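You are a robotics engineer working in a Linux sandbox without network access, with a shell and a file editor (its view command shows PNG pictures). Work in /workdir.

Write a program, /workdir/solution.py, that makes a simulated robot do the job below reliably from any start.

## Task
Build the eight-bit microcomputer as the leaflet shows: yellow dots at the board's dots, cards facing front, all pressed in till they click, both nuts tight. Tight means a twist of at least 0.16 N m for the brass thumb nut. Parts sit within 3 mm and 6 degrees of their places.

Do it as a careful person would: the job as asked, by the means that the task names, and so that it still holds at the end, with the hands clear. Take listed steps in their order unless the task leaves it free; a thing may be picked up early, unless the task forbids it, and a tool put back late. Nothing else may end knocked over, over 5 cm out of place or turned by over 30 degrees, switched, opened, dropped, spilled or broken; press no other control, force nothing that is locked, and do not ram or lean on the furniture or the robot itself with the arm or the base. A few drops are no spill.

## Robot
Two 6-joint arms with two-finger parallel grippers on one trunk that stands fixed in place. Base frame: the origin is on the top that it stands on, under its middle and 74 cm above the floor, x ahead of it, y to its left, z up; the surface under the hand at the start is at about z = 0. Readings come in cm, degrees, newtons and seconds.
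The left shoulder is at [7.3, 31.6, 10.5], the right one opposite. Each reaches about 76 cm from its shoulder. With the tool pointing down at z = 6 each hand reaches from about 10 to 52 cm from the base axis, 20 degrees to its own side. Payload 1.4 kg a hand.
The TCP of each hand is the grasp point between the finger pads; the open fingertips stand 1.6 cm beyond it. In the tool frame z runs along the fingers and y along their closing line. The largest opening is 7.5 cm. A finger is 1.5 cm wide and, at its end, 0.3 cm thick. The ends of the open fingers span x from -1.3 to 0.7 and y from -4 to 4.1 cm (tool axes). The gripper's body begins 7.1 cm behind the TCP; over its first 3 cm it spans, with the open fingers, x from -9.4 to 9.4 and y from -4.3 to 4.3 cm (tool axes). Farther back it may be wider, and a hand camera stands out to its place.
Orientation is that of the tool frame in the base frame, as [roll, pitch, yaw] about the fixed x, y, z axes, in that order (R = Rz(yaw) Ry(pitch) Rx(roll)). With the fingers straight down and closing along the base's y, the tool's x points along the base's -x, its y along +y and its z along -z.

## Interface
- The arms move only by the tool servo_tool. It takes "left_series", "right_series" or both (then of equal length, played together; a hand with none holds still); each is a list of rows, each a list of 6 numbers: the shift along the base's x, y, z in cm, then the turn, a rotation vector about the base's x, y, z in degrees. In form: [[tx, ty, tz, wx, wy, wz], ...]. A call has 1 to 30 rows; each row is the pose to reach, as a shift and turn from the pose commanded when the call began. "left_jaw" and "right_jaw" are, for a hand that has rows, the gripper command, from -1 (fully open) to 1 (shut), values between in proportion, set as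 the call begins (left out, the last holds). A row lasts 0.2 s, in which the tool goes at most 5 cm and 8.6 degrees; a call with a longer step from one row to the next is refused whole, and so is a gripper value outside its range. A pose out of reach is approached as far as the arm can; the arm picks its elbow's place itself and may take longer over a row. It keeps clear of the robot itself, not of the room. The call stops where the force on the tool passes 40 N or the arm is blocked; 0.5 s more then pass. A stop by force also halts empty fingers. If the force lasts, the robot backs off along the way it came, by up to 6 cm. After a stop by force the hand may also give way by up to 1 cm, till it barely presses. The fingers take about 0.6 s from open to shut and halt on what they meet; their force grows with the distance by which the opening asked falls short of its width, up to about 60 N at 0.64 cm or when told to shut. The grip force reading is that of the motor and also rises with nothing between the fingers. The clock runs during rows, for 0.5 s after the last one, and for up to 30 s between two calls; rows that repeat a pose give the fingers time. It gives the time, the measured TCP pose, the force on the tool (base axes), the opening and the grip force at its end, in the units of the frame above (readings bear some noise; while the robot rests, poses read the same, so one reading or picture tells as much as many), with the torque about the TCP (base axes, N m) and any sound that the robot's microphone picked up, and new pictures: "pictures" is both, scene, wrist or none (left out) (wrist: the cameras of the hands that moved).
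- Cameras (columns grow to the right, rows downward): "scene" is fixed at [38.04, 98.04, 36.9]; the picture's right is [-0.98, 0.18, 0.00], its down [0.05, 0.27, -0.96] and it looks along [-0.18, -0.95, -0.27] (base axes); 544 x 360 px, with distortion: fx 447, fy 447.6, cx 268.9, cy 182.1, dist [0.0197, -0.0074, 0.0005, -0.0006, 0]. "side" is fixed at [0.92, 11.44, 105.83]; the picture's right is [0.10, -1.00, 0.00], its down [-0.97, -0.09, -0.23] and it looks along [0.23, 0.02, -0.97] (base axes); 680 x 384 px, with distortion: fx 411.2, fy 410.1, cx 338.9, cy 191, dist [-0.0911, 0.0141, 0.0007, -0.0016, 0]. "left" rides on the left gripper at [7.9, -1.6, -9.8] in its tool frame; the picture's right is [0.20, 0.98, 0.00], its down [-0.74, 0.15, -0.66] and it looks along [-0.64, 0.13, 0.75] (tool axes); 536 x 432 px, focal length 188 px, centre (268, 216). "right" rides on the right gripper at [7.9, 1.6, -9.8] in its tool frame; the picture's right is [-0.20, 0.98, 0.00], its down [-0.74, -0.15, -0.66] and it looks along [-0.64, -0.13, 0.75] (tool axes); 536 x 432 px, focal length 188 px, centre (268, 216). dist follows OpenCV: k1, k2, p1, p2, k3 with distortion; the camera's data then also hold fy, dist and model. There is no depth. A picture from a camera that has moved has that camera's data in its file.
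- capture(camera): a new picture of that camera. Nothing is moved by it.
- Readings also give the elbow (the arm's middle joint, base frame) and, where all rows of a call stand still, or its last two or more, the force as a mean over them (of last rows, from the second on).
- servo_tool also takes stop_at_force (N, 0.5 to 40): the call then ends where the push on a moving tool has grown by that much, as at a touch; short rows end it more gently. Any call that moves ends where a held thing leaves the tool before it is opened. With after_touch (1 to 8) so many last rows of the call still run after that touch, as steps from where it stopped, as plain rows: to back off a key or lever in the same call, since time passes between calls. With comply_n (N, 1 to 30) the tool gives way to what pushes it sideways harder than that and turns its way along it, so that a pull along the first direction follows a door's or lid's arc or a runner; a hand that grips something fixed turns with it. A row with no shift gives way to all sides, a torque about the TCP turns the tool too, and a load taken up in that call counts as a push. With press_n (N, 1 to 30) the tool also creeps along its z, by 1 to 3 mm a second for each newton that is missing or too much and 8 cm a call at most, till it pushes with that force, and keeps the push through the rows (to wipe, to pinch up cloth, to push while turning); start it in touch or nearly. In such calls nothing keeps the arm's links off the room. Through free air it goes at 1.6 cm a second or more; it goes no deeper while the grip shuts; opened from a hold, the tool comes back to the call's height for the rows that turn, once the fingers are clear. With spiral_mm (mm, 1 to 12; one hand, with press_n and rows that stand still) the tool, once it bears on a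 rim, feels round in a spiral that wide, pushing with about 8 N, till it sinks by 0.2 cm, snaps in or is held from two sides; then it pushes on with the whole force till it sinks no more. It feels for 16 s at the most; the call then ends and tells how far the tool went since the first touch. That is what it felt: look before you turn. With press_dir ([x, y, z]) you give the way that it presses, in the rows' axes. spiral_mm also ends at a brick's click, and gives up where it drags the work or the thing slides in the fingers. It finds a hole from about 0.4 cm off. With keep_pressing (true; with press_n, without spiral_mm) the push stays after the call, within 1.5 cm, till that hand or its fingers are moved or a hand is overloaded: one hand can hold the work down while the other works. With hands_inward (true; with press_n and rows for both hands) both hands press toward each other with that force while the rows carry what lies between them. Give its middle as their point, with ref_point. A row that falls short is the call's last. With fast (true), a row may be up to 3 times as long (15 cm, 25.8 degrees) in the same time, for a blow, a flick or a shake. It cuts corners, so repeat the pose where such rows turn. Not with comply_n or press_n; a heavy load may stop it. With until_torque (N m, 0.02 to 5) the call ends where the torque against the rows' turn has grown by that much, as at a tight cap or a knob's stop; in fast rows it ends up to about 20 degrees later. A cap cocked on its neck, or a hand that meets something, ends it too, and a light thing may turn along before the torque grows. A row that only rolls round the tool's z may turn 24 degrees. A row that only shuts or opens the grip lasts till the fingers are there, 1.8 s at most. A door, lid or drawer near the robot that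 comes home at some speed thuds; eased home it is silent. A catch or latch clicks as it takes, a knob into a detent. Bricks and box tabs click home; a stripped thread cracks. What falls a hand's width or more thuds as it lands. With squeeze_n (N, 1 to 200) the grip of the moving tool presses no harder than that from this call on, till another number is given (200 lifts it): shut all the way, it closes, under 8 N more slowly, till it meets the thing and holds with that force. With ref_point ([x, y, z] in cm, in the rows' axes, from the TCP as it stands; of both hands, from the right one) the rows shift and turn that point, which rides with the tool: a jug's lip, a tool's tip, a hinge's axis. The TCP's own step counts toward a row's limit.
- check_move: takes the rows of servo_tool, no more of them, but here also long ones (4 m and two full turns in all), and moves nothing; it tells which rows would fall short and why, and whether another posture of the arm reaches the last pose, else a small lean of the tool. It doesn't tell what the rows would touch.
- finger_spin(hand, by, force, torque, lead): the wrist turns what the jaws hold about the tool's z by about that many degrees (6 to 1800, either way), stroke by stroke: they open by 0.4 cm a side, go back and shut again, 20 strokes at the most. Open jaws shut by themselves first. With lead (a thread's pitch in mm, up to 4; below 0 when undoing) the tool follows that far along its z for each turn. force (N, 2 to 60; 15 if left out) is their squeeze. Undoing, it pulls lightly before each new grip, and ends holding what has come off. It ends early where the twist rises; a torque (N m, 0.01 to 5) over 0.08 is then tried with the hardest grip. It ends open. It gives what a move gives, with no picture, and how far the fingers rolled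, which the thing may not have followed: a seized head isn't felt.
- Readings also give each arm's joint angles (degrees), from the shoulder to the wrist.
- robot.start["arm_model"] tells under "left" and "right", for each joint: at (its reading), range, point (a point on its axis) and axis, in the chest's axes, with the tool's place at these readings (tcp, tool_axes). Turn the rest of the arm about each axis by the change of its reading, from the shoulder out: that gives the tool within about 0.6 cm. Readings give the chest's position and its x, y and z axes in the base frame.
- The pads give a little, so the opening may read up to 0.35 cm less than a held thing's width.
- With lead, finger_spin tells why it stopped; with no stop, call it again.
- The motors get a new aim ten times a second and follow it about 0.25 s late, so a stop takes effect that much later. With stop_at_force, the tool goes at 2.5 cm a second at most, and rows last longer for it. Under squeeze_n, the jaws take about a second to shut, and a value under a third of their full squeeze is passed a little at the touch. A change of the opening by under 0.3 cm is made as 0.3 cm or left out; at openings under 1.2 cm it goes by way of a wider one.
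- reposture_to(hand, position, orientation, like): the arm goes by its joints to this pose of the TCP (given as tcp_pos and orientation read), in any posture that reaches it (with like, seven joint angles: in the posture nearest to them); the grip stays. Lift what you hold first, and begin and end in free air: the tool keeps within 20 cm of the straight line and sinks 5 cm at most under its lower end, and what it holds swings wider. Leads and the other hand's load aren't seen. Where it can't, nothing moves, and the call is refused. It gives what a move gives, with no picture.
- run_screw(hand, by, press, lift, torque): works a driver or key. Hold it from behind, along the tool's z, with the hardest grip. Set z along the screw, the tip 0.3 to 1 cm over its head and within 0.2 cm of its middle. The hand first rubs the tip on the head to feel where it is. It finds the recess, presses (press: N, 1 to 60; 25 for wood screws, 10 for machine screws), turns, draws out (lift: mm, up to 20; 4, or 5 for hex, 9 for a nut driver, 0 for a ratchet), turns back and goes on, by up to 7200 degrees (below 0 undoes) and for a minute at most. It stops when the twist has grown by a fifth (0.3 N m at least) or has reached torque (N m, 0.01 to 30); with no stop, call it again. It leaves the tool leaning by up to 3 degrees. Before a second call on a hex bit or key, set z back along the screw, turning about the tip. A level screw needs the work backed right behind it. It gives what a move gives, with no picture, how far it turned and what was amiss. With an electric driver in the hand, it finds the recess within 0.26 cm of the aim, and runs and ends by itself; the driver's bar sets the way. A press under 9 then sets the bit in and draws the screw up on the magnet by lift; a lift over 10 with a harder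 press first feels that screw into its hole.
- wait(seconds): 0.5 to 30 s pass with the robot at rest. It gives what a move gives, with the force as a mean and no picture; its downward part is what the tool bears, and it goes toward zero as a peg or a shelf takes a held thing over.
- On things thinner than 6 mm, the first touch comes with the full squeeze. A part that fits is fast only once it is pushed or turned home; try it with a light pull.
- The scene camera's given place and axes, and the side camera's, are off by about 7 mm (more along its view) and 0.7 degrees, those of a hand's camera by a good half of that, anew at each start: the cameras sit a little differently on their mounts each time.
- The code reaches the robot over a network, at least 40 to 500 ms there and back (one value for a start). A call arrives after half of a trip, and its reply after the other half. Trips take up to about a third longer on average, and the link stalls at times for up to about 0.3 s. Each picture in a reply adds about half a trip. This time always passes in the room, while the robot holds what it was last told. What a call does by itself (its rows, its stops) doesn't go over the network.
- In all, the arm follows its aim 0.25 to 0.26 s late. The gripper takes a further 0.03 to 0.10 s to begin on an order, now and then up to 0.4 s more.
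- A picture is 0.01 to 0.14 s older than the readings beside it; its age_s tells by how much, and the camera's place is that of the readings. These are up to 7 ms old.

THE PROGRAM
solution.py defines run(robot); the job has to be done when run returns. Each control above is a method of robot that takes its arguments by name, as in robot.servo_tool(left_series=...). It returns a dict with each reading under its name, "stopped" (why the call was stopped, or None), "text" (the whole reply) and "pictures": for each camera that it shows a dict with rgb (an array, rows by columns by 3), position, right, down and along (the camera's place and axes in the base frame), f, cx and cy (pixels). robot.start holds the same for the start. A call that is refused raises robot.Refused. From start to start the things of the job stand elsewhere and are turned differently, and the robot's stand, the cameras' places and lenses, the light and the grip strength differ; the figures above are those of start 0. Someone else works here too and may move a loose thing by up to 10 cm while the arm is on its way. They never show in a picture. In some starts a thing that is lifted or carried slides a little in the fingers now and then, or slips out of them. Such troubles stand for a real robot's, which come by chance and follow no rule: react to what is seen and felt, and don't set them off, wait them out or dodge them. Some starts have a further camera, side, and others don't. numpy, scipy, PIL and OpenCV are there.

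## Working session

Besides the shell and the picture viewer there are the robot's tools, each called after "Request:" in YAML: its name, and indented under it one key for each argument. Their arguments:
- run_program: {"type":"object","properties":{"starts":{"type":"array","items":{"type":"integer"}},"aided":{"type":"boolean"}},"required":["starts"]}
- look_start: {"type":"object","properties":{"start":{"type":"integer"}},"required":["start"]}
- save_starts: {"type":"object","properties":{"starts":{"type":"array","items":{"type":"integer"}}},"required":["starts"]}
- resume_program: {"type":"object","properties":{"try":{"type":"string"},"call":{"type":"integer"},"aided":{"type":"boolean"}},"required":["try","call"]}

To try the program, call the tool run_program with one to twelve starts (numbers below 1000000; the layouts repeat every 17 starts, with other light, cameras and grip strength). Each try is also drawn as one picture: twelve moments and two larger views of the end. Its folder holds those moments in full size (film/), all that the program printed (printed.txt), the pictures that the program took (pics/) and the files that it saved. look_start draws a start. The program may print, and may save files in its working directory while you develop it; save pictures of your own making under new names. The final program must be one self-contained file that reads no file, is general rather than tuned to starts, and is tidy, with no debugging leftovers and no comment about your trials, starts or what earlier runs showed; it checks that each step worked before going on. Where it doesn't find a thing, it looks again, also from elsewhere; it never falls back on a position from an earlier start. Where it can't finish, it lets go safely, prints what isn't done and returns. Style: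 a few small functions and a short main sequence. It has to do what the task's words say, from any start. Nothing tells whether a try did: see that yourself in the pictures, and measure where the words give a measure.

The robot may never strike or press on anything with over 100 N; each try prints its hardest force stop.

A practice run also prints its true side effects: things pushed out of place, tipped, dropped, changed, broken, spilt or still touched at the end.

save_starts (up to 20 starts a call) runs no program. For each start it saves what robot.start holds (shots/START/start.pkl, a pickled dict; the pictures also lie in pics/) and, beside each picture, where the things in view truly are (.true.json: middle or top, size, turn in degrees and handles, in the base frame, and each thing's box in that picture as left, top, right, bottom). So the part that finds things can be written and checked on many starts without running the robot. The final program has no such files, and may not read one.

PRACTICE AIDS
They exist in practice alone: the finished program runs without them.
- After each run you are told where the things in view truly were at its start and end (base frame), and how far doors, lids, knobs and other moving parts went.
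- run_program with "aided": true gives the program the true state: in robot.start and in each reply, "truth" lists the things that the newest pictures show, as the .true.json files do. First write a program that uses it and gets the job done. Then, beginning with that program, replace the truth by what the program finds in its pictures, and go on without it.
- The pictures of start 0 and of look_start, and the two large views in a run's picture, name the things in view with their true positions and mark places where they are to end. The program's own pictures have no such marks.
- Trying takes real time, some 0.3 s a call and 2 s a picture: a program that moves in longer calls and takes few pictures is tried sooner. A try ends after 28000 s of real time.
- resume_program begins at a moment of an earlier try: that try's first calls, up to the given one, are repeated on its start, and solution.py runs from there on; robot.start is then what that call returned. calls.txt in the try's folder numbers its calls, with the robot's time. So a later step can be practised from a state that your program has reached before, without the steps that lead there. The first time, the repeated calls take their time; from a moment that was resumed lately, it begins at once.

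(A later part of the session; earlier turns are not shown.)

```bash
cd /workdir && cat src/e_bench.py src/f_survey.py
```

```text
# ---------------------------------------------------------------- the bench: where things are, and ways between them

HAND = np.vstack([grid(np.linspace(-9.4, 9.4, 9), np.linspace(-4.3, 4.3, 5), [-7.1, -10]),
                  grid([-9.4, -4.4, 1], [-6, 6], [-11, -15]), grid([10.5], [-3, 3], [-9, -12])])
PARKED = {"left": np.array([45, -3, 93, 80, 90, 0.0]), "right": np.array([-45, -3, 93, 80, 90, 0.0])}
# The least quality of a stand's fit, the least worth of a part's, and the quality that is good enough to learn from.
SEEN, FAINT, CLEAR = {"board": 0.22, "tray": 0.17, "rack": 0.15}, {"chip": 0.11, "card": 0.13, "nut": 0.11, "bar": 0.14}, 0.28
Fit = namedtuple("Fit", "worth quality pose")


def best(fits):
    return max(fits, key=lambda fit: fit.worth, default=Fit(0, 0, None))


class Bench:
    """The arms and the things of the job."""

    def __init__(self, robot):
        # A Kalman filter's state: ten errors of each arm, then x, y and yaw of each stand.
        self.state = np.zeros(29)
        self.spread = np.diag(np.array(([2.5] * 6 + [1, 1, 3, 3]) * 2 + [30] * 9) ** 2.0)
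        self.arms = [Arm(robot, side, self.state[10 * k:10 * k + 10]) for k, side in enumerate(SHOULDERS)]
        self.board, self.tray, self.parts = make_board(), make_tray(), make_parts()
        self.rack = Rack([part for part in self.parts if part.kind == "card"])
        self.stands = [self.board, self.tray, self.rack]

    def learn(self, arm, stand, seen):
        """Refines an arm's errors from a stand, which lies flat on the table, as its camera saw it."""
        a, s = 10 * (arm.side == "right") + np.arange(10), 20 + 3 * self.stands.index(stand) + np.arange(3)

        def miss(state):
            tool = chain(arm.side, arm.read + arm.skew(arm.read, state[a]))[-1]
            return split(inv(tool) @ flat(*state[s]) @ inv(arm.mount @ seen))

        T = arm.camera @ seen
        self.spread[s, s] += [0.003, 0.003, 0.02]
        for _ in range(2):
            J = np.zeros((6, 29))
            for k in np.r_[a, s]:
                J[:, k] = (miss(self.state + 0.01 * np.eye(29)[k]) - miss(self.state)) / 0.01
            total = J @ self.spread @ J.T + np.diag([0.2, 0.2, 0.2, 0.6, 0.6, 0.6]) ** 2
            error = miss(self.state)
            if error @ inv(total) @ error < 40 and self.spread[s[0], s[0]] < 100:
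                break
            self.state[s], self.spread[s], self.spread[:, s] = [*T[:2, 3], yaw_of(T)], 0, 0
            self.spread[s, s] = 99
        else:
            return
        gain = self.spread @ J.T @ inv(total)
        self.state -= gain @ error
        self.spread -= gain @ J @ self.spread

    def known(self):
        return [thing for thing in self.stands + self.parts if thing.local is not None]

    def distance(self, points, skip=()):
        """How far points are from the robot's post and shoulders and from all known things but these."""
        shoulders = [np.maximum(norm(points[:, :2] - at[:2], axis=1) - 4.5, points[:, 2] - 15) for at in SHOULDERS.values()]
        things = [thing.distance(points) for thing in self.known() if thing not in skip]
        return np.min([norm(points[:, :2], axis=1) - 2] + shoulders + things, 0)

    def scene(self, thing, T):
        """The model of a thing at T with the parts on it, among the other things."""
        own, others = list(thing.solids), []
        for other in self.known():
            if other.host is thing:
                own += moved(other.solids, other.local)
            elif other is not thing and norm(other.pose[:3, 3] - T[:3, 3]) < 22:
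                others += moved(other.solids, inv(T) @ other.pose)
        return Model(own, thing.step, others)

    def sight(self, arm, thing, places, slack, tries=1, ground=TABLE, reaches=WIDE, pivot=np.eye(4)):
        """Fits of a thing to the arm's picture, from those of the places where its colours agree best."""
        hidden = arm.hidden(moved(arm.held.solids, arm.held.local) if arm.held not in (None, thing) else [])
        poses, fits = inv(arm.camera) @ places, []
        ends = np.hstack([places[:, :2] @ [*corner, 1] for corner in (thing.lows.min(0), thing.highs.max(0))])
        scores = thing.likeness(arm.image, hidden, poses, ground)
        if thing is self.tray:
            scores *= np.mean([part.likeness(arm.image, hidden, poses @ part.local, None, 0.4)
                               for part in self.parts if part.host is thing] or [1], 0)
        for k in promising(scores, ends, tries, 5 * thing.step):
            T, quality = track(arm.image, hidden, self.scene(thing, places[k]), poses[k], slack, reaches, pivot)
            fits.append(Fit(thing.likeness(arm.image, hidden, T[None], ground)[0] * quality ** 0.5, quality, arm.camera @ T))
        return fits

    def see_stand(self, arm, stand, reach=0):
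        """Fits a stand to the arm's picture. With reach, it may be that far off, and the arm's errors are learnt."""
        slack, pivot = np.array([0.4, 0.4, 0.3, 0.7, 0.7, 1]) * (4 if reach else 1), inv(stand.pose) @ pose(arm.pose[:3, 3])
        fits = [fit._replace(worth=1.15 * fit.worth) for fit in self.sight(arm, stand, stand.pose[None], slack, pivot=pivot)]
        for far, tries in ((reach, 3), (2.5 * reach, 8)) if reach else ():
            places = around(stand.pose, far, 0.6, steps(1.5 * far, 4))
            fits += self.sight(arm, stand, places, slack, tries, reaches=WIDEST, pivot=pivot)
            fits = [fit for fit in fits if fit.quality > SEEN[stand.name] + 0.08 * (norm((fit.pose - stand.pose)[:3, 3]) > 2)]
            if best(fits).quality > CLEAR:
                break
        fit = best(fits)
        if fit.quality < SEEN[stand.name]:
            return False
        seen = inv(arm.camera) @ fit.pose
        if reach and fit.quality > CLEAR:
            self.learn(arm, stand, seen)
        stand.put(arm.camera @ seen)
        return True

    def see_part(self, arm, part, reach=0, rise=0.003):
        """Fits a part at rest to the arm's picture. It may be off by reach, and by rise in its height."""
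        slack, ground = part.slack(rise), {None: TABLE, self.tray: BEIGE}.get(part.host)
        turns = [0] if part.kind == "nut" else steps(5 + 5 * reach, 2 if part.kind == "bar" else 5)
        if reach and part.kind == "chip":
            turns = np.r_[turns, turns + 180]
        fits = self.sight(arm, part, part.pose[None], slack, 1, ground, NARROW)
        fits += self.sight(arm, part, around(part.pose, reach or 0.45, 0.15, turns), slack, 3, ground, NARROW)
        if part.kind in ("chip", "nut"):
            marked = cv2.dilate(yellow(arm.image), np.ones((9, 9), np.uint8))
            fits = [fit for fit in fits if norm(split(inv(part.pose) @ fit.pose) / [1, 1, 1, 9, 9, 9]) < 1.2
                    or sample(marked, pixels(apply(inv(arm.camera) @ fit.pose, [[part.mark]])))]
        fit = best(fit for fit in fits if fit.quality > 0.13)
        if fit.worth > FAINT[part.kind]:
            part.put(fit.pose, part.host)
        return fit.worth > FAINT[part.kind]

    def see_held(self, arm):
        """Fits the held part where it may have slid between the pads. A card, seen edge-on, tells nothing."""
        part, slack = arm.held, (0.3, 0.02, 0.003, 0.03, 0.03, 0.3)
        if part.kind != "card":
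            pads = part.pads()
            slides = part.pose @ pads @ flat(steps(1, 0.1), 0) @ inv(pads)
            stays, moves = (best(self.sight(arm, part, places, slack, 2, None, NARROW, pads)) for places in (part.pose[None], slides))
            fit = moves if moves.worth > 1.15 * stays.worth else stays
            if fit.quality > 0.15:
                part.put(fit.pose, arm)

    def clearance(self, arm, q, gap, skip=()):
        """How far the hand, and what it holds, would stay from everything else at these joint readings."""
        tool = arm.tool_at(q)
        tips = [low + (high - low) * k for low, high, _ in fingers(gap) for k in (-0.5, 0, 0.35, 0.7, 1)]
        load = [apply(arm.held.local, arm.held.model.points[::5])] if arm.held else []
        points = apply(tool, np.vstack([HAND] + tips + load))
        before_leaflet = (52 + 0.5 * points[:, 2] - points[:, 0])[points[:, 2] > 3]
        return min(points[:, 2].min(), points[:len(HAND), 2].min() - 3, before_leaflet.min(),
                   self.distance(points, [arm.held, *skip]).min())

    def rise(self, arm, q, level):
        """A way straight up till the lowest point is at that level, leaning the hand where the wrist ends."""
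        tool = arm.tool_at(q)
        foot = (tool @ arm.held.local)[:3, 3] if arm.held else apply(tool, FINGERTIP)
        axis, path, lean = apply(flat(0, 0, q[0]), [0, 1, 0]), [q], 0
        for height in np.linspace(0, level - foot[2], int(max(level - foot[2], 0) / 1.5) + 2)[1:] * (level > foot[2]):
            for lean in sorted(np.arange(-60, 61, 2), key=lambda a: abs(a - lean)):
                q = arm.solve(up(height) @ pose(foot, axis * lean) @ pose(-foot) @ tool)
                if room(q) > 1.5:
                    path.append(q)
                    break
        return path

    def make_way(self, arm=None):
        """Parks every arm but this one."""
        for other in self.arms:
            if other is not arm and np.abs(other.read - PARKED[other.side]).max() > 8:
                other.travel(self.way(other, PARKED[other.side]))

    def travel(self, arm, goal):
        self.make_way(arm)
        arm.travel(self.way(arm, goal))

    def way(self, arm, goal):
        """The lowest way to joint readings that is clear."""
        ways = []
        enough = min(1.5, *(self.clearance(arm, q, arm.gap) - 0.3 for q in (arm.read, goal)))
        for level in (0, 4, 6.5, 9.5, 12, 15, 19):
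            out, home = self.rise(arm, arm.read, level), self.rise(arm, goal, level)[::-1]
            path = out[1:] + arm.between(out[-1], home[0], 2) + home[1:]
            ways.append((min(self.clearance(arm, q, arm.gap) for q in path), path))
            if ways[-1][0] >= enough:
                break
        clear, path = max(ways, key=lambda way: way[0])
        if clear < min(enough, 0.3):
            raise Setback("no clear way for the %s arm" % arm.side)
        return path


# ---------------------------------------------------------------- finding things

PLAIN = {"board": 0.22, "tray": 0.34, "rack": 0.17, "bar": 0.29}
ROUGH = (2, 2, 1.5, 3, 3, 5)
OVER_TRAY = [(0, -6, 0), (0, 6, 0), (-4, 10, 0), (4, -10, 0), (4, 10, 0), (-4, -10, 0), (0, 0, 0)]


def look_from(bench, arm, T):
    """Takes a picture with the tool at T; the result is the arm as it stood then."""
    bench.travel(arm, np.clip(arm.solve(T), LOWEST + 2, HIGHEST - 2))
    arm.snap()
    return copy(arm)


def look_around(bench, arm):
    return [look_from(bench, arm, flat(*SHOULDERS[arm.side][:2], swing * np.sign(SHOULDERS[arm.side][1])) @ pose([21, 0, 17], [0, 170, 0]))
            for swing in (-75, -40, -5, 30)]


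def look_toward(bench, point, height=17, aside=0):
    """Takes a picture with the nearer arm that has a point in the middle of its free rows."""
    arm = min(bench.arms, key=lambda arm: norm(point[:2] - SHOULDERS[arm.side][:2]))
    x, y = point[:2] - SHOULDERS[arm.side][:2]
    stances = grid(np.arange(19, 39, 1.5), [height, height - 4], range(165, 201, 5))
    tools = flat(*SHOULDERS[arm.side][:2], np.degrees(np.arctan2(y, x)) + aside) @ [
        pose([radius, 0, z], [0, pitch, 0]) for radius, z, pitch in stances]
    rows = pixels(inv(tools @ arm.mount)[:, :3] @ [*point, 1])[:, 1]
    costs = np.abs(rows - 125) + 5 * (height - stances[:, 1]) + 0.5 * np.abs(stances[:, 2] - 170) + 0.2 * arm.strain(tools, 0)
    for T in tools[np.argsort(costs)]:
        if bench.clearance(arm, arm.solve(T), arm.gap) > 1.5:
            return look_from(bench, arm, T)
    raise Setback("the %s arm finds no place to look from" % arm.side)


def in_view(view, places, within=44):
    seen = apply(inv(view.camera), places[:, :3, 3])
    return (np.abs(pixels(seen) - [268, 130]) < [268, 145]).all(1) & (norm(seen, axis=1) < within) & (seen[:, 2] > 5)


def guesses(bench, thing, views):
    """Where the views suggest that a stand or the bar lies, the likeliest place first."""
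    spots = grid(np.arange(5, 56, 1.2), np.arange(-50, 66, 1.2), [0.3])
    spots = spots[bench.distance(spots, [thing] + [part for part in bench.parts if part.host is thing]) > 0]
    places = flat(spots[:, :1], spots[:, 1:2], np.arange(0, 360 if thing is bench.board else 180, 7.5)).reshape(-1, 4, 4)
    scores = np.zeros(len(places))
    for view in views:
        seen = np.flatnonzero(in_view(view, places))
        alike = thing.likeness(view.image, view.hidden(), inv(view.camera) @ places[seen], TABLE, 0.6)
        if thing not in bench.stands:
            alike = by_edges(bench, view, thing, places[seen], alike)
        scores[seen] = np.maximum(scores[seen], alike)
    return places[promising(scores, places[:, :2, 3], 3, 9)]


def by_edges(bench, view, thing, places, alike):
    """Colour alone does not tell the bar from other pale strips, so the best places are rated by their edges too."""
    scores = np.zeros(len(places))
    for k in promising(alike, places[:, :2, 3], 20, 2.5):
        scores[k] = best(bench.sight(view, thing, places[k:k + 1], (2, 2, 0.5, 1, 1, 5))).worth
    return scores


def sort_cards(view, rack, inertia=0):
    """Tells by their colours in which slots the cards stand; with inertia, only a plain view moves them."""
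    cards = [card for card in rack.cards if card.host in (None, rack)]
    scores = np.log(rack.tabs(view.image, view.hidden(), inv(view.camera) @ rack.pose[None])[..., 0])
    if inertia:
        scores += inertia * (np.abs(rack.slots[:, 1, 3] - [[card.local[1, 3]] for card in cards]) < 1)
    for card, slot in zip(cards, linear_sum_assignment(-scores)[1]):
        card.host, card.local = rack, rack.slots[slot]


def line_up(bench, view, guess):
    """The rack's best fit about a guess that may be out by a slot; the cards are sorted to suit it."""
    rack, fits = bench.rack, []
    for T in guess @ flat(0, [0, -4.2, 4.2]):
        for _ in range(2):
            rack.put(T)
            sort_cards(view, rack)
            fits += bench.sight(view, rack, around(T, 1.2, 0.6, steps(4, 4)), ROUGH, reaches=WIDEST)
            T = fits[-1].pose
    rack.put(best(fits).pose)
    sort_cards(view, rack)
    return best(fits)


def facing(view, card):
    """Evidence that a card's chips are on the side where they are thought to be; below 0 if they are on the other."""
    T = inv(view.camera) @ card.pose
    eye = unit(inv(T)[:3, 3] - [0, 0, 4])
    uv = pixels(apply(T, grid([-2.9, 2.9], [0.2 * np.sign(eye[1])], [3.8, 5.6])))[None]
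    if not 0.35 < abs(eye[1]) < 0.8 or card.colour[0] < 100 or sample(view.hidden(), uv).any() or (uv < 0).any():
        return 0
    chips, bare = tones(sample(view.image, uv))[0].reshape(2, 2, 3).transpose(1, 0, 2)
    return -eye[1] * (norm(bare - chips, axis=1).mean() - 0.35)


def confirm(bench, thing, guess):
    """Looks closely at a guess, again where that puts the thing elsewhere; true if it is plainly there."""
    for _ in range(3):
        view = look_toward(bench, guess[:3, 3])
        places = around(guess, 9, 0.75, steps(174 if thing is bench.board else 90, 6))
        unread = thing is bench.rack and thing.home is None
        if unread:
            thing.put(places[thing.likeness(view.image, view.hidden(), inv(view.camera) @ places).argmax()])
            sort_cards(view, thing)
        fit = best(bench.sight(view, thing, places, ROUGH, 5, reaches=WIDEST))
        if unread:
            fit = line_up(bench, view, flat(*fit.pose[:2, 3], yaw_of(fit.pose)))
        if fit.worth < PLAIN[thing.name] / 2:
            break
        near = norm(fit.pose[:2, 3] - guess[:2, 3]) < 4
        guess = flat(*fit.pose[:2, 3], yaw_of(fit.pose))
        if fit.worth > PLAIN[thing.name] and near:
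            thing.put(fit.pose if thing in bench.stands else guess)
            if thing in bench.stands:
                bench.see_stand(view, thing, 1)
            return view


def find(bench, thing, views=()):
    """Finds a stand or the bar: where it last was, else by these views, else by new ones along the table."""
    if thing.local is None or not confirm(bench, thing, thing.pose):
        for x in (None, 15, 29, 43):
            if x:
                views = [look_toward(bench, np.array([x, y, 0])) for y in range(48, -49, -16)]
            if any(confirm(bench, thing, guess) for guess in guesses(bench, thing, views)):
                return
        raise Setback("the %s is not to be seen" % thing.name)


def read_rack(bench, views):
    """Finds out which way the cards face and where each of them stands."""
    rack, evidence = bench.rack, 0
    for aside in (0, 20, -20, 35, -35):
        views = [view for view in views if in_view(view, rack.pose[None])[0]] + [look_toward(bench, rack.pose[:3, 3], 15, aside)]
        if not aside:
            line_up(bench, views[-1], rack.pose)
        for view in views:
            if bench.see_stand(view, rack, 3):
                evidence += sum(facing(view, card) for card in rack.cards)
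        if abs(evidence) > 0.4:
            break
        views = []
    if evidence < 0:
        rack.put(rack.pose @ flat(0, 0, 180))
        for card in rack.cards:
            card.local = pose(-2 * card.local[:3, 3] * [1, 1, 0]) @ card.local


def yellow_patches(view):
    """The rays to a picture's yellow patches, among which are the chips' dots and the nuts."""
    _, _, sizes, centres = cv2.connectedComponentsWithStats(yellow(view.image) & (1 - view.hidden()))
    uv = centres[1:][sizes[1:, cv2.CC_STAT_AREA] > 3]
    return np.c_[(uv - CENTRE) / FOCAL, np.ones(len(uv))]


def beneath(bench, view, ray, height):
    """What bears a thing whose top, at that height, lies on a ray; and the frame on it under that point."""
    for host, level in ((bench.tray, TRAY_FLOOR), (bench.board, SOCKET_TOP - 0.2), (None, 0)):
        frame = host.pose if host else pose()
        camera = inv(frame) @ view.camera
        eye, way = camera[:3, 3], camera[:3, :3] @ ray
        point = eye + way * (level + height - eye[2]) / min(way[2], -0.01)
        if host is None or (np.abs(point) < host.highs[0])[:2].all():
            return host, frame @ flat(*point[:2], 0, level)


def candidates(bench, view, parts, middle):
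    """For each yellow patch about the middle that no known thing explains: its host, and each part's best fit there."""
    known = [part for part in bench.parts if part.local is not None and part not in parts]
    for ray in yellow_patches(view):
        host, T = beneath(bench, view, ray, 1)
        if norm(T[:2, 3] - middle[:2]) < 13 and all(other.distance(apply(T, [[0, 0, 1]]))[0] > 0.7 for other in known):
            fits = []
            for part in parts:
                foot = beneath(bench, view, ray, part.mark[2])[1]
                turned = around(foot, 0.8, 0.2, np.arange(0, 1 if part.kind == "nut" else 360, 9))
                places = np.vstack([turned @ flat(*-top.mean(0)[:2]) for _, top, _ in part.solids[1:]])
                fits.append(best(bench.sight(view, part, places, part.slack(0.003 if host is bench.tray else 0.3),
                                             12 if part.width < 2.1 else 3, host.colour if host else TABLE, NARROW)))
            yield host, T, fits


def find_loose(bench, parts, points):
    """Looks at these points till each of the chips and nuts is plainly seen at a patch of its own."""
    spots, worths, places = [], np.zeros((len(parts), 200)), {}
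    for count, point in enumerate(points):
        view = look_toward(bench, point, 12)
        for stand in (bench.board, bench.tray):
            if stand.distance([point])[0] < 8:
                bench.see_stand(view, stand, 3)
        for host, T, fits in candidates(bench, view, parts, point):
            spots.append(T[:2, 3])
            column = np.argmax(norm(spots - T[:2, 3], axis=1) < 2.5)
            for row, fit in enumerate(fits):
                if fit.worth > worths[row, column]:
                    worths[row, column], places[row, column] = fit.worth, (host, inv(host.pose) @ fit.pose if host else fit.pose)
        chosen = list(zip(*linear_sum_assignment(-worths)))
        if min(worths[key] for key in chosen) > (0.27 - 0.02 * count if count < len(points) - 1 else 0.13):
            for part, key in zip(parts, chosen):
                part.host, part.local = places[key]
            return
    raise Setback("the %s is not to be seen" % parts[min(chosen, key=lambda key: worths[key])[0]].name)


def survey(bench):
    views = []
    for arm in bench.arms:
        arm.resync()
        arm.travel(bench.rise(arm, arm.read, 15.5))
    for arm in bench.arms:
        own = look_around(bench, arm)
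        arm.calibrate(own)
        views += own
    for thing in bench.stands + [part for part in bench.parts if part.kind == "bar"]:
        find(bench, thing, views)
    for view in views:
        for stand in bench.stands:
            if in_view(view, stand.pose[None], 38)[0]:
                bench.see_stand(view, stand, 3)
    read_rack(bench, views)
    bench.rack.home = bench.rack.pose
    find_loose(bench, [part for part in bench.parts if part.kind in ("chip", "nut")], apply(bench.tray.pose, OVER_TRAY))
```

```bash
cd /workdir && cat src/g_skills.py src/h_fitting.py
```

```text
# ---------------------------------------------------------------- picking and placing

TILTS = [tilt for tilt in range(-45, 46, 5) if tilt]


def hindrance(bench, arm, part, T):
    """What it costs to have the open hand round a part at the tool pose T; endless if something is in its way."""
    mates = [card for card in bench.rack.cards if card.host is part.host is bench.rack]
    if bench.clearance(arm, arm.solve(up(0.3) @ T), part.width + 1.2, [part, *mates]) < 0.1:
        return np.inf
    bench.make_way(arm)
    return arm.hindrance(T)


def free_spots(bench, part):
    """Poses on the table, between the arms, where a part may be set down."""
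    spots = flat(*grid(np.arange(17, 45, 3), np.arange(-18, 28, 3), range(0, 360, 30)).T)
    outline = part.model.points[::9] * [1, 1, 0] + [0, 0, 0.5]
    return [T for T in spots if norm(T[:2, 3] - SHOULDERS["left"][:2]) > 16 and bench.distance(apply(T, outline), [part]).min() > 2.5]


def swivels(bench, card):
    """Poses to which a card may be turned together with its rack, which must stay near its own place."""
    rack, poses = bench.rack, []
    for T in around(card.pose, 0, 1, steps(21, 7)):
        after = T @ inv(card.local)
        change = split(inv(rack.home) @ after)
        if norm(change[:2]) < 3.5 and abs(change[5]) < 23 and bench.distance(apply(after, rack.model.points), [rack, *rack.cards]).min() > 0.5:
            poses.append(T)
    return poses


def plan(bench, part):
    """The arm and grasp for a part, and where it goes: None for its seat, or a spot to take it anew."""
    spots = swivels(bench, part) if part.host is bench.rack else [] if part.kind == "card" else free_spots(bench, part)
    places = np.array([part.pose, *(bench.board.pose @ part.seat @ flat(0, 0, part.turns)), *spots, part.pose])
    seats, between = slice(1, 1 + len(part.turns)), slice(1 + len(part.turns), None)
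    detour = (60 if part.kind == "card" else 25) + 0.1 * norm(places[between, :2, 3] - part.pose[:2, 3], axis=1)
    keys = [(arm, yaw, tilt) for arm in bench.arms for yaw in part.yaws for tilt in TILTS]
    holds = [(arm, hold(part.height, yaw, tilt, 1.5 * (part.kind == "bar"))) for arm, yaw, tilt in keys]
    effort = np.array([abs(tilt) * (0.5 + abs(tilt) / 40) + 6 * part.failed[arm, yaw, tilt] for arm, yaw, tilt in keys])
    costs, checked = np.array([arm.strain(places @ grasp, max(2.5, part.depth + 1.5)) for arm, grasp in holds]), set()
    while True:
        take, give = effort + costs[:, 0], costs[:, seats].min(1)
        there, onward = take[:, None] + costs[:, between], (effort + give)[:, None] + costs[:, between]
        via = there.min(0) + onward.min(0) + detour
        first = last = np.argmin(take + give)
        if (take + give)[first] <= via.min():
            stop = []
        else:
            stop = [between.start + via.argmin()]
            first, last = there[:, via.argmin()].argmin(), onward[:, via.argmin()].argmin()
        legs = [(first, 0), (last, 1 + costs[last, seats].argmin())] + [(k, place) for k in (first, last) for place in stop]
        if max(costs[leg] for leg in legs) == np.inf:
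            raise Setback("no arm can bring the %s to its place" % part.name)
        if checked.issuperset(legs):
            part.chosen = keys[max(first - 1, 0):first + 2]
            return *holds[first], places[stop[0]] if stop else None
        k, place = next(leg for leg in legs if leg not in checked)
        checked.add((k, place))
        costs[k, place] += hindrance(bench, holds[k][0], part, places[place] @ holds[k][1])


def easiest(bench, arm, part, T, lift):
    """Of the ways in which the held part may lie at T, the one that suits the arm best."""
    spins = flat(0, 0, part.turns)
    tools = T @ spins @ inv(part.local)
    cramped = [bench.clearance(arm, arm.solve(up(lift) @ tool), arm.gap) < 0.3 for tool in tools]
    return spins[np.argmin(arm.strain(tools, lift) + 0.05 * np.abs(joints_for(arm.side, tools)[:, 5]) + 99 * np.array(cramped))]


def hover(bench, arm, T, height):
    foot = (T @ arm.held.local)[2, 3] if arm.held else apply(T, FINGERTIP)[2]
    bench.travel(arm, bench.rise(arm, arm.solve(T), foot + height)[-1])


def correct_height(arm, part, rise):
    """Puts a part higher or lower, on the line along which the arm's camera saw it."""
    way = part.pose[:3, 3] - arm.camera[:3, 3]
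    part.put(pose(way * rise / way[2]) @ part.pose, part.host)


def look_at(bench, arm, part, reach=0, afresh=True):
    """Takes a picture and fits a part at rest, after its stand. A card is where its stand puts it."""
    arm.snap()
    seen = afresh and part.host and bench.see_stand(arm, part.host, reach)
    if part.kind != "card":
        seen = bench.see_part(arm, part, reach * (0.4 if seen else 0.8), 0.3 if part.host is bench.board else 0.003)
    elif seen and reach and part.host is bench.rack:
        sort_cards(arm, bench.rack, 0.3)
    if not seen:
        raise Setback("the %s is not where it should be" % part.name)


def approach(bench, arm, part, grasp):
    """Brings the open fingers over a part; false if it lies so differently that the grasp may no longer suit."""
    hover(bench, arm, part.pose @ grasp, 4)
    arm.jaws(part.width + 1.8)
    before = part.pose
    look_at(bench, arm, part, 3)
    change = split(inv(before) @ part.pose)
    return norm(change[:3]) < 2.5 and norm(change[3:]) < 15


def feel_ground(arm, part, grasp):
    """Touches the ground on both sides of a part, which tells its height better than a picture."""
    arm.settle(up(0.5) @ part.pose @ grasp, FINGERTIP, 0.2)
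    arm.lower(part.height + 1.2)
    error = arm.lowest() - part.pose[2, 3]
    if abs(error) > 0.8:
        raise Setback("the fingers don't meet the ground beside the %s" % part.name)
    correct_height(arm, part, error)


def grip(bench, arm, part, grasp):
    """Steers the open fingers round a part and shuts them."""
    def offset():
        return split(inv(part.pose @ grasp @ pose(FINGERTIP)) @ arm.pose @ pose(FINGERTIP))

    arm.go(up(1.6) @ part.pose @ grasp)
    look_at(bench, arm, part)
    grounded = part.host in (None, bench.tray)
    if grounded:
        feel_ground(arm, part, grasp)
    for _ in range(3):
        arm.settle(part.pose @ grasp, FINGERTIP, 0.08)
        look_at(bench, arm, part, afresh=not grounded)
        if norm(offset()[:3]) < 0.15:
            break
    arm.push(0)
    arm.jaws(0, 30 if part.kind == "chip" else 60)
    if abs(arm.gap - part.width) > 0.3:
        raise Setback("the fingers missed the %s" % part.name)
    off = offset() * [1, 0, 1, 0, 1, 0]
    part.put(arm.pose @ inv(grasp @ pose(FINGERTIP) @ pose(off[:3], off[3:]) @ pose(-FINGERTIP)), arm)
    arm.held = arm.work = part


def let_go(arm, host):
    part = arm.held
    arm.push(0)
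    arm.held = None
    part.put(part.pose, host)
    arm.jaws(part.width + 1.2)
    arm.go(up(part.top - part.height + 0.8) @ arm.pose, 1)


def set_down(bench, arm, host, spot):
    """Sets the held part down at a pose on a stand, or on the table."""
    part, height = arm.held, max(0.6, arm.held.depth + 0.3)
    spot = spot @ easiest(bench, arm, part, host.pose @ spot if host else spot, 2.5)

    def tool():
        return (host.pose @ spot if host else spot) @ inv(part.local)

    hover(bench, arm, tool(), 2.5)
    if host:
        arm.snap()
        bench.see_stand(arm, host, 3)
    arm.settle(up(height) @ tool(), part.local[:3, 3], 0.15)
    arm.lower(height + 0.8)
    let_go(arm, host)
    part.local = flat(*part.local[:2, 3], yaw_of(part.local), spot[2, 3])


def swivel(bench, arm, slot, spot):
    """Turns the rack a little by the card that the hand grips in it."""
    card = arm.held
    arm.go(spot @ inv(card.local), 0.5)
    bench.rack.put(card.pose @ inv(slot))
    let_go(arm, bench.rack)
    card.local = slot


def pick_up(bench, arm, part):
    """Lifts a gripped part; one that can't be drawn from its seat is fast."""
    host, place = part.source
    try:
        arm.go(up(1.5) @ arm.pose, 1)
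    except Setback as setback:
        part.fast |= "left the tool" in str(setback) and host is bench.board and norm((place - part.seat)[:2, 3]) < 0.4
        raise


def fetch(bench, part):
    """Gets a part into a hand that can fit it, by way of a better place if need be."""
    for _ in range(5):
        arm, grasp, spot = plan(bench, part)
        if not approach(bench, arm, part, grasp):
            continue
        part.source = part.host, part.local
        grip(bench, arm, part, grasp)
        if spot is not None and part.source[0] is bench.rack:
            swivel(bench, arm, part.source[1], pose(part.pose[:3, 3] - spot[:3, 3]) @ spot)
            continue
        pick_up(bench, arm, part)
        if spot is None:
            return
        set_down(bench, arm, None, spot)
    raise Setback("the %s can't be handed over" % part.name)


# ---------------------------------------------------------------- fitting

# Where a part is tried in turn, in units of its play: along the way it may slide in the pads, and along their closing line.
FEELING = [(0, 0), (0, 0), (1, 0), (-1, 0), (0, 1), (0, -1), (2, 0), (-2, 0), (1, 1), (-1, -1), (1, -1), (-1, 1), (3, 0), (-3, 0)]


def look_at_board(bench, arm, reach=0):
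    arm.snap()
    if not bench.see_stand(arm, bench.board, reach) and not bench.see_stand(arm, bench.board, 3):
        raise Setback("the board is not where it was")
    if arm.held:
        bench.see_held(arm)


def offset_from(bench, part, T):
    """Where a part is from a pose on the board."""
    return (inv(bench.board.pose) @ part.pose)[:3, 3] - T[:3, 3]


def land(bench, arm, T, height, within, sink):
    """Steers the held part to that height over a pose on the board and lets it down lightly, by sink beyond the pose."""
    part = arm.held
    arm.go(bench.board.pose @ up(height + 0.7) @ T @ inv(part.local), 1)
    look_at_board(bench, arm)
    for _ in range(4):
        arm.settle(bench.board.pose @ up(height) @ T @ inv(part.local), part.local[:3, 3], within / 2)
        look_at_board(bench, arm)
        if norm(offset_from(bench, part, T)[:2]) < within:
            break
    arm.lower(offset_from(bench, part, T)[2] + sink + 0.35)
    arm.push(part.nudge, part.local[:3, 3])
    look_at_board(bench, arm)
    return offset_from(bench, part, T)


def lift(arm, height):
    arm.push(0)
    arm.go(up(height) @ arm.pose, 1)


def gauge(bench, arm, mouth):
    """Sets the held part on solid ground beside its seat, which tells how high it sits in the fingers."""
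    part = arm.held
    rest = pose(np.multiply(part.rest, [1, -np.sign(mouth[1, 3]), 1])) @ mouth
    arm.go(bench.board.pose @ up(1.3 - part.rest[2]) @ rest @ inv(part.local), 1)
    error = land(bench, arm, rest, 0.6, 0.2, 0.3)[2]
    if abs(error) > 0.85:
        raise Setback("the %s sits badly in the fingers" % part.name)
    correct_height(arm, part, -error)
    lift(arm, 1 - part.rest[2])


def insert(bench, arm, part):
    """Steers the held part over its seat and feels about till it has entered; gives the seat."""
    seat = part.seat @ easiest(bench, arm, part, bench.board.pose @ part.seat, part.depth + 1.5)
    mouth, gauged = up(part.depth) @ seat, None
    hover(bench, arm, bench.board.pose @ mouth @ inv(part.local), 2.5)
    look_at_board(bench, arm, 3)
    for _ in range(8):
        if gauged is None:
            gauge(bench, arm, mouth)
            gauged = part.local
        aside = (mouth @ part.pads())[:3, :2] @ FEELING[part.landings % len(FEELING)] * part.play
        part.landings += 1
        miss = land(bench, arm, pose(aside) @ mouth, 0.3, 0.09, part.entry)
        slid = max(norm((part.local - gauged)[:3, 3]) - 0.1, 0)
        if part.fast or (miss[2] < -0.5 * part.entry - slid * (slid > 0.1) and norm(miss[:2]) < 0.45):
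            return seat
        gauged = None if slid > 0.1 else gauged
        lift(arm, 0.8 - min(miss[2], 0))
    raise Setback("the %s does not enter" % part.name)


def press_home(arm, part, point, most):
    """Presses harder and harder till it clicks."""
    for force in range(10, most + 1, 3):
        if not part.fast:
            arm.push(force, point)
    arm.push(0)


def press_top(bench, arm, part):
    """Presses on the middle of a part that stands in its seat, with the lower corners of the fingertips."""
    corner = min(([x, 0, FINGERTIP[2]] for x in (-0.56, 0.71)), key=lambda point: apply(arm.pose, point)[2])
    arm.jaws(np.clip(part.width / 2 - 0.4, 0, 1.2))
    for _ in range(3):
        look_at_board(bench, arm)
        above = apply(bench.board.pose @ part.seat, [0, 0, part.top + part.depth + 0.2])
        T = pose(above - apply(arm.pose, corner)) @ arm.pose
        if norm(T[:3, 3] - arm.pose[:3, 3]) < 0.15:
            break
        arm.settle(T, corner, 0.08)
    arm.lower(part.entry + 0.7)
    press_home(arm, part, corner, 28)
    arm.go(up(1.5) @ arm.pose, 1)
    if not part.fast:
        raise Setback("the %s did not click" % part.name)


def strokes(bench, part):
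    """The arm, and the tool poses in the board's frame, for the longest clockwise stroke on a nut."""
    options = []
    for arm in bench.arms:
        for tilt in range(-35, 36, 5):
            tools = np.array([part.seat @ hold(0.5, -yaw, tilt) for yaw in range(0, 720, 6)])
            free = room(joints_for(arm.side, bench.board.pose @ up(0.5) @ tools) - arm.errors[:6]) > 5
            for run in np.split(np.arange(len(free)), np.flatnonzero(~free)):
                if len(run) > 6:
                    options.append((min(len(run), 38) * 0.9 ** (abs(tilt) / 5), arm, tools[run[1:38]]))
    for limit in (1, np.inf):
        for _, arm, tools in sorted(options, key=lambda option: -option[0]):
            if all(hindrance(bench, arm, part, bench.board.pose @ T) < limit for T in [*tools[::6], tools[-1]]):
                return arm, tools
    raise Setback("no arm can turn the %s" % part.name)


def tighten(bench, part):
    """Runs a nut down stroke by stroke, till the wrist feels well over the twist that is asked."""
    arm, tools = strokes(bench, part)
    hover(bench, arm, bench.board.pose @ tools[0], 2)
    arm.jaws(3.6)
    look_at_board(bench, arm, 3)
    for _ in range(4000 // (6 * len(tools)) + 3):
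        arm.settle(bench.board.pose @ tools[0], FINGERTIP, 0.1)
        look_at_board(bench, arm)
        path = [arm.solve(bench.board.pose @ T) for T in tools]
        arm.follow(path[:1])
        arm.jaws(0, 50)
        part.fast = abs(arm.gap - part.width) < 0.3
        if not part.fast:
            raise Setback("the %s is not on its stud" % part.name)
        arm.follow(path[1:], until_torque=0.25)
        reached = np.argmin(norm(np.array(path) - arm.read, axis=1))
        while reached < len(path) - 1 and arm.twist < TIGHT:
            reached += 1
            arm.follow([path[reached]])
        tight = arm.twist >= TIGHT
        arm.push(0)
        arm.jaws(3.6)
        if tight:
            return arm.go(up(1.8) @ arm.pose, 1)
        arm.follow(path[reached::-1])
    raise Setback("the %s does not get tight" % part.name)


def place(bench, arm, part):
    """Puts the held part into its seat and presses it home: through the grip, then from above."""
    seat = insert(bench, arm, part)
    if part.kind == "bar":
        arm.lower(offset_from(bench, part, seat)[2] + 0.4)
        arm.push(part.nudge, part.local[:3, 3])
        if offset_from(bench, part, seat)[2] > 0.35:
            raise Setback("the bar does not go down")
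    if part.clicks:
        press_home(arm, part, part.local[:3, 3], 13 if part.kind == "chip" else 22)
    let_go(arm, bench.board)
    part.local = seat
    if part.clicks and not part.fast:
        press_top(bench, arm, part)


def fit(bench, part):
    if not part.fast:
        if part.host not in bench.arms:
            fetch(bench, part)
        place(bench, part.host, part)
    if part.kind == "nut":
        tighten(bench, part)
    part.done = True


# ---------------------------------------------------------------- the job

def back_off(bench, arm):
    """Frees a hand and lifts it; a part that has slipped from its fingers lies somewhere below."""
    if arm.held and (arm.held.fast or arm.gap < arm.held.width - 0.4):
        arm.held.put(arm.held.pose)
        arm.held = None
    with suppress(OutOfReach):
        if not arm.held and arm.gap < 6:
            arm.jaws(arm.gap + 1.2)
        if arm.lowest() < 14:
            arm.follow(bench.rise(arm, arm.read, arm.lowest() + 3.5), 1)
    arm.resync()


def by_seat(bench, part):
    """Looks whether a part that was last known near its seat lies in it or close by."""
    last = part.host, part.local
    if norm((part.pose - bench.board.pose @ part.seat)[:2, 3]) < 5:
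        view = look_toward(bench, (bench.board.pose @ part.seat)[:3, 3], 17)
        bench.see_stand(view, bench.board, 3)
        part.host, part.local = bench.board, up(0.5 * part.depth) @ part.seat
        if bench.see_part(view, part, 1.5, 0.5 * part.depth):
            return True
    part.host, part.local = last
    return False


def locate(bench, part):
    """Finds a part again that is not where it was thought to be."""
    if part.kind != "chip" and part.host is not bench.rack and by_seat(bench, part):
        return
    if part.kind == "bar":
        part.put(flat(*part.pose[:2, 3], yaw_of(part.pose)))
        find(bench, part)
    elif part.kind == "card":
        if part.host is None:
            part.host, part.local = part.source
        find(bench, part.host)
    else:
        nearby = part.pose[:3, 3] * [1, 1, 0] + [[0, 0, 0], *grid([-6, 6], [-6, 6], [0])]
        find_loose(bench, [part], [*nearby, *apply(bench.tray.pose, OVER_TRAY[:2])])


def recover(bench, part):
    """After a setback, finds out again where things are, and has the part ready for a new try."""
    for arm in bench.arms:
        back_off(bench, arm)
    part.failed.update(part.chosen)
    if part.fast:
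        part.host, part.local = bench.board, part.seat
        find(bench, bench.board)
    elif part.host in bench.arms:
        find(bench, bench.board)
        if part.kind != "card" and part.source[0] is not bench.board:
            set_down(bench, part.host, *part.source)
    else:
        locate(bench, part)


def persist(bench, part):
    """Fits a part, with a few new tries where something goes wrong."""
    for attempt in range(7):
        try:
            if attempt:
                recover(bench, part)
            return fit(bench, part)
        except Setback as setback:
            last = setback
    raise last


def withdraw(bench):
    """Puts back what is still held and takes both hands clear."""
    for arm in bench.arms:
        back_off(bench, arm)
        if arm.held:
            set_down(bench, arm, *arm.held.source)
    bench.make_way()


def run(robot):
    bench = Bench(robot)
    try:
        survey(bench)
        for part in bench.parts:
            persist(bench, part)
    except (Setback, robot.Refused) as setback:
        print("Stopped: %s. Not fitted: %s." % (setback, ", ".join(part.name for part in bench.parts if not part.done)))
    try:
        withdraw(bench)
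    except (Setback, robot.Refused) as setback:
        print("The hands are not parked: %s." % setback)
```

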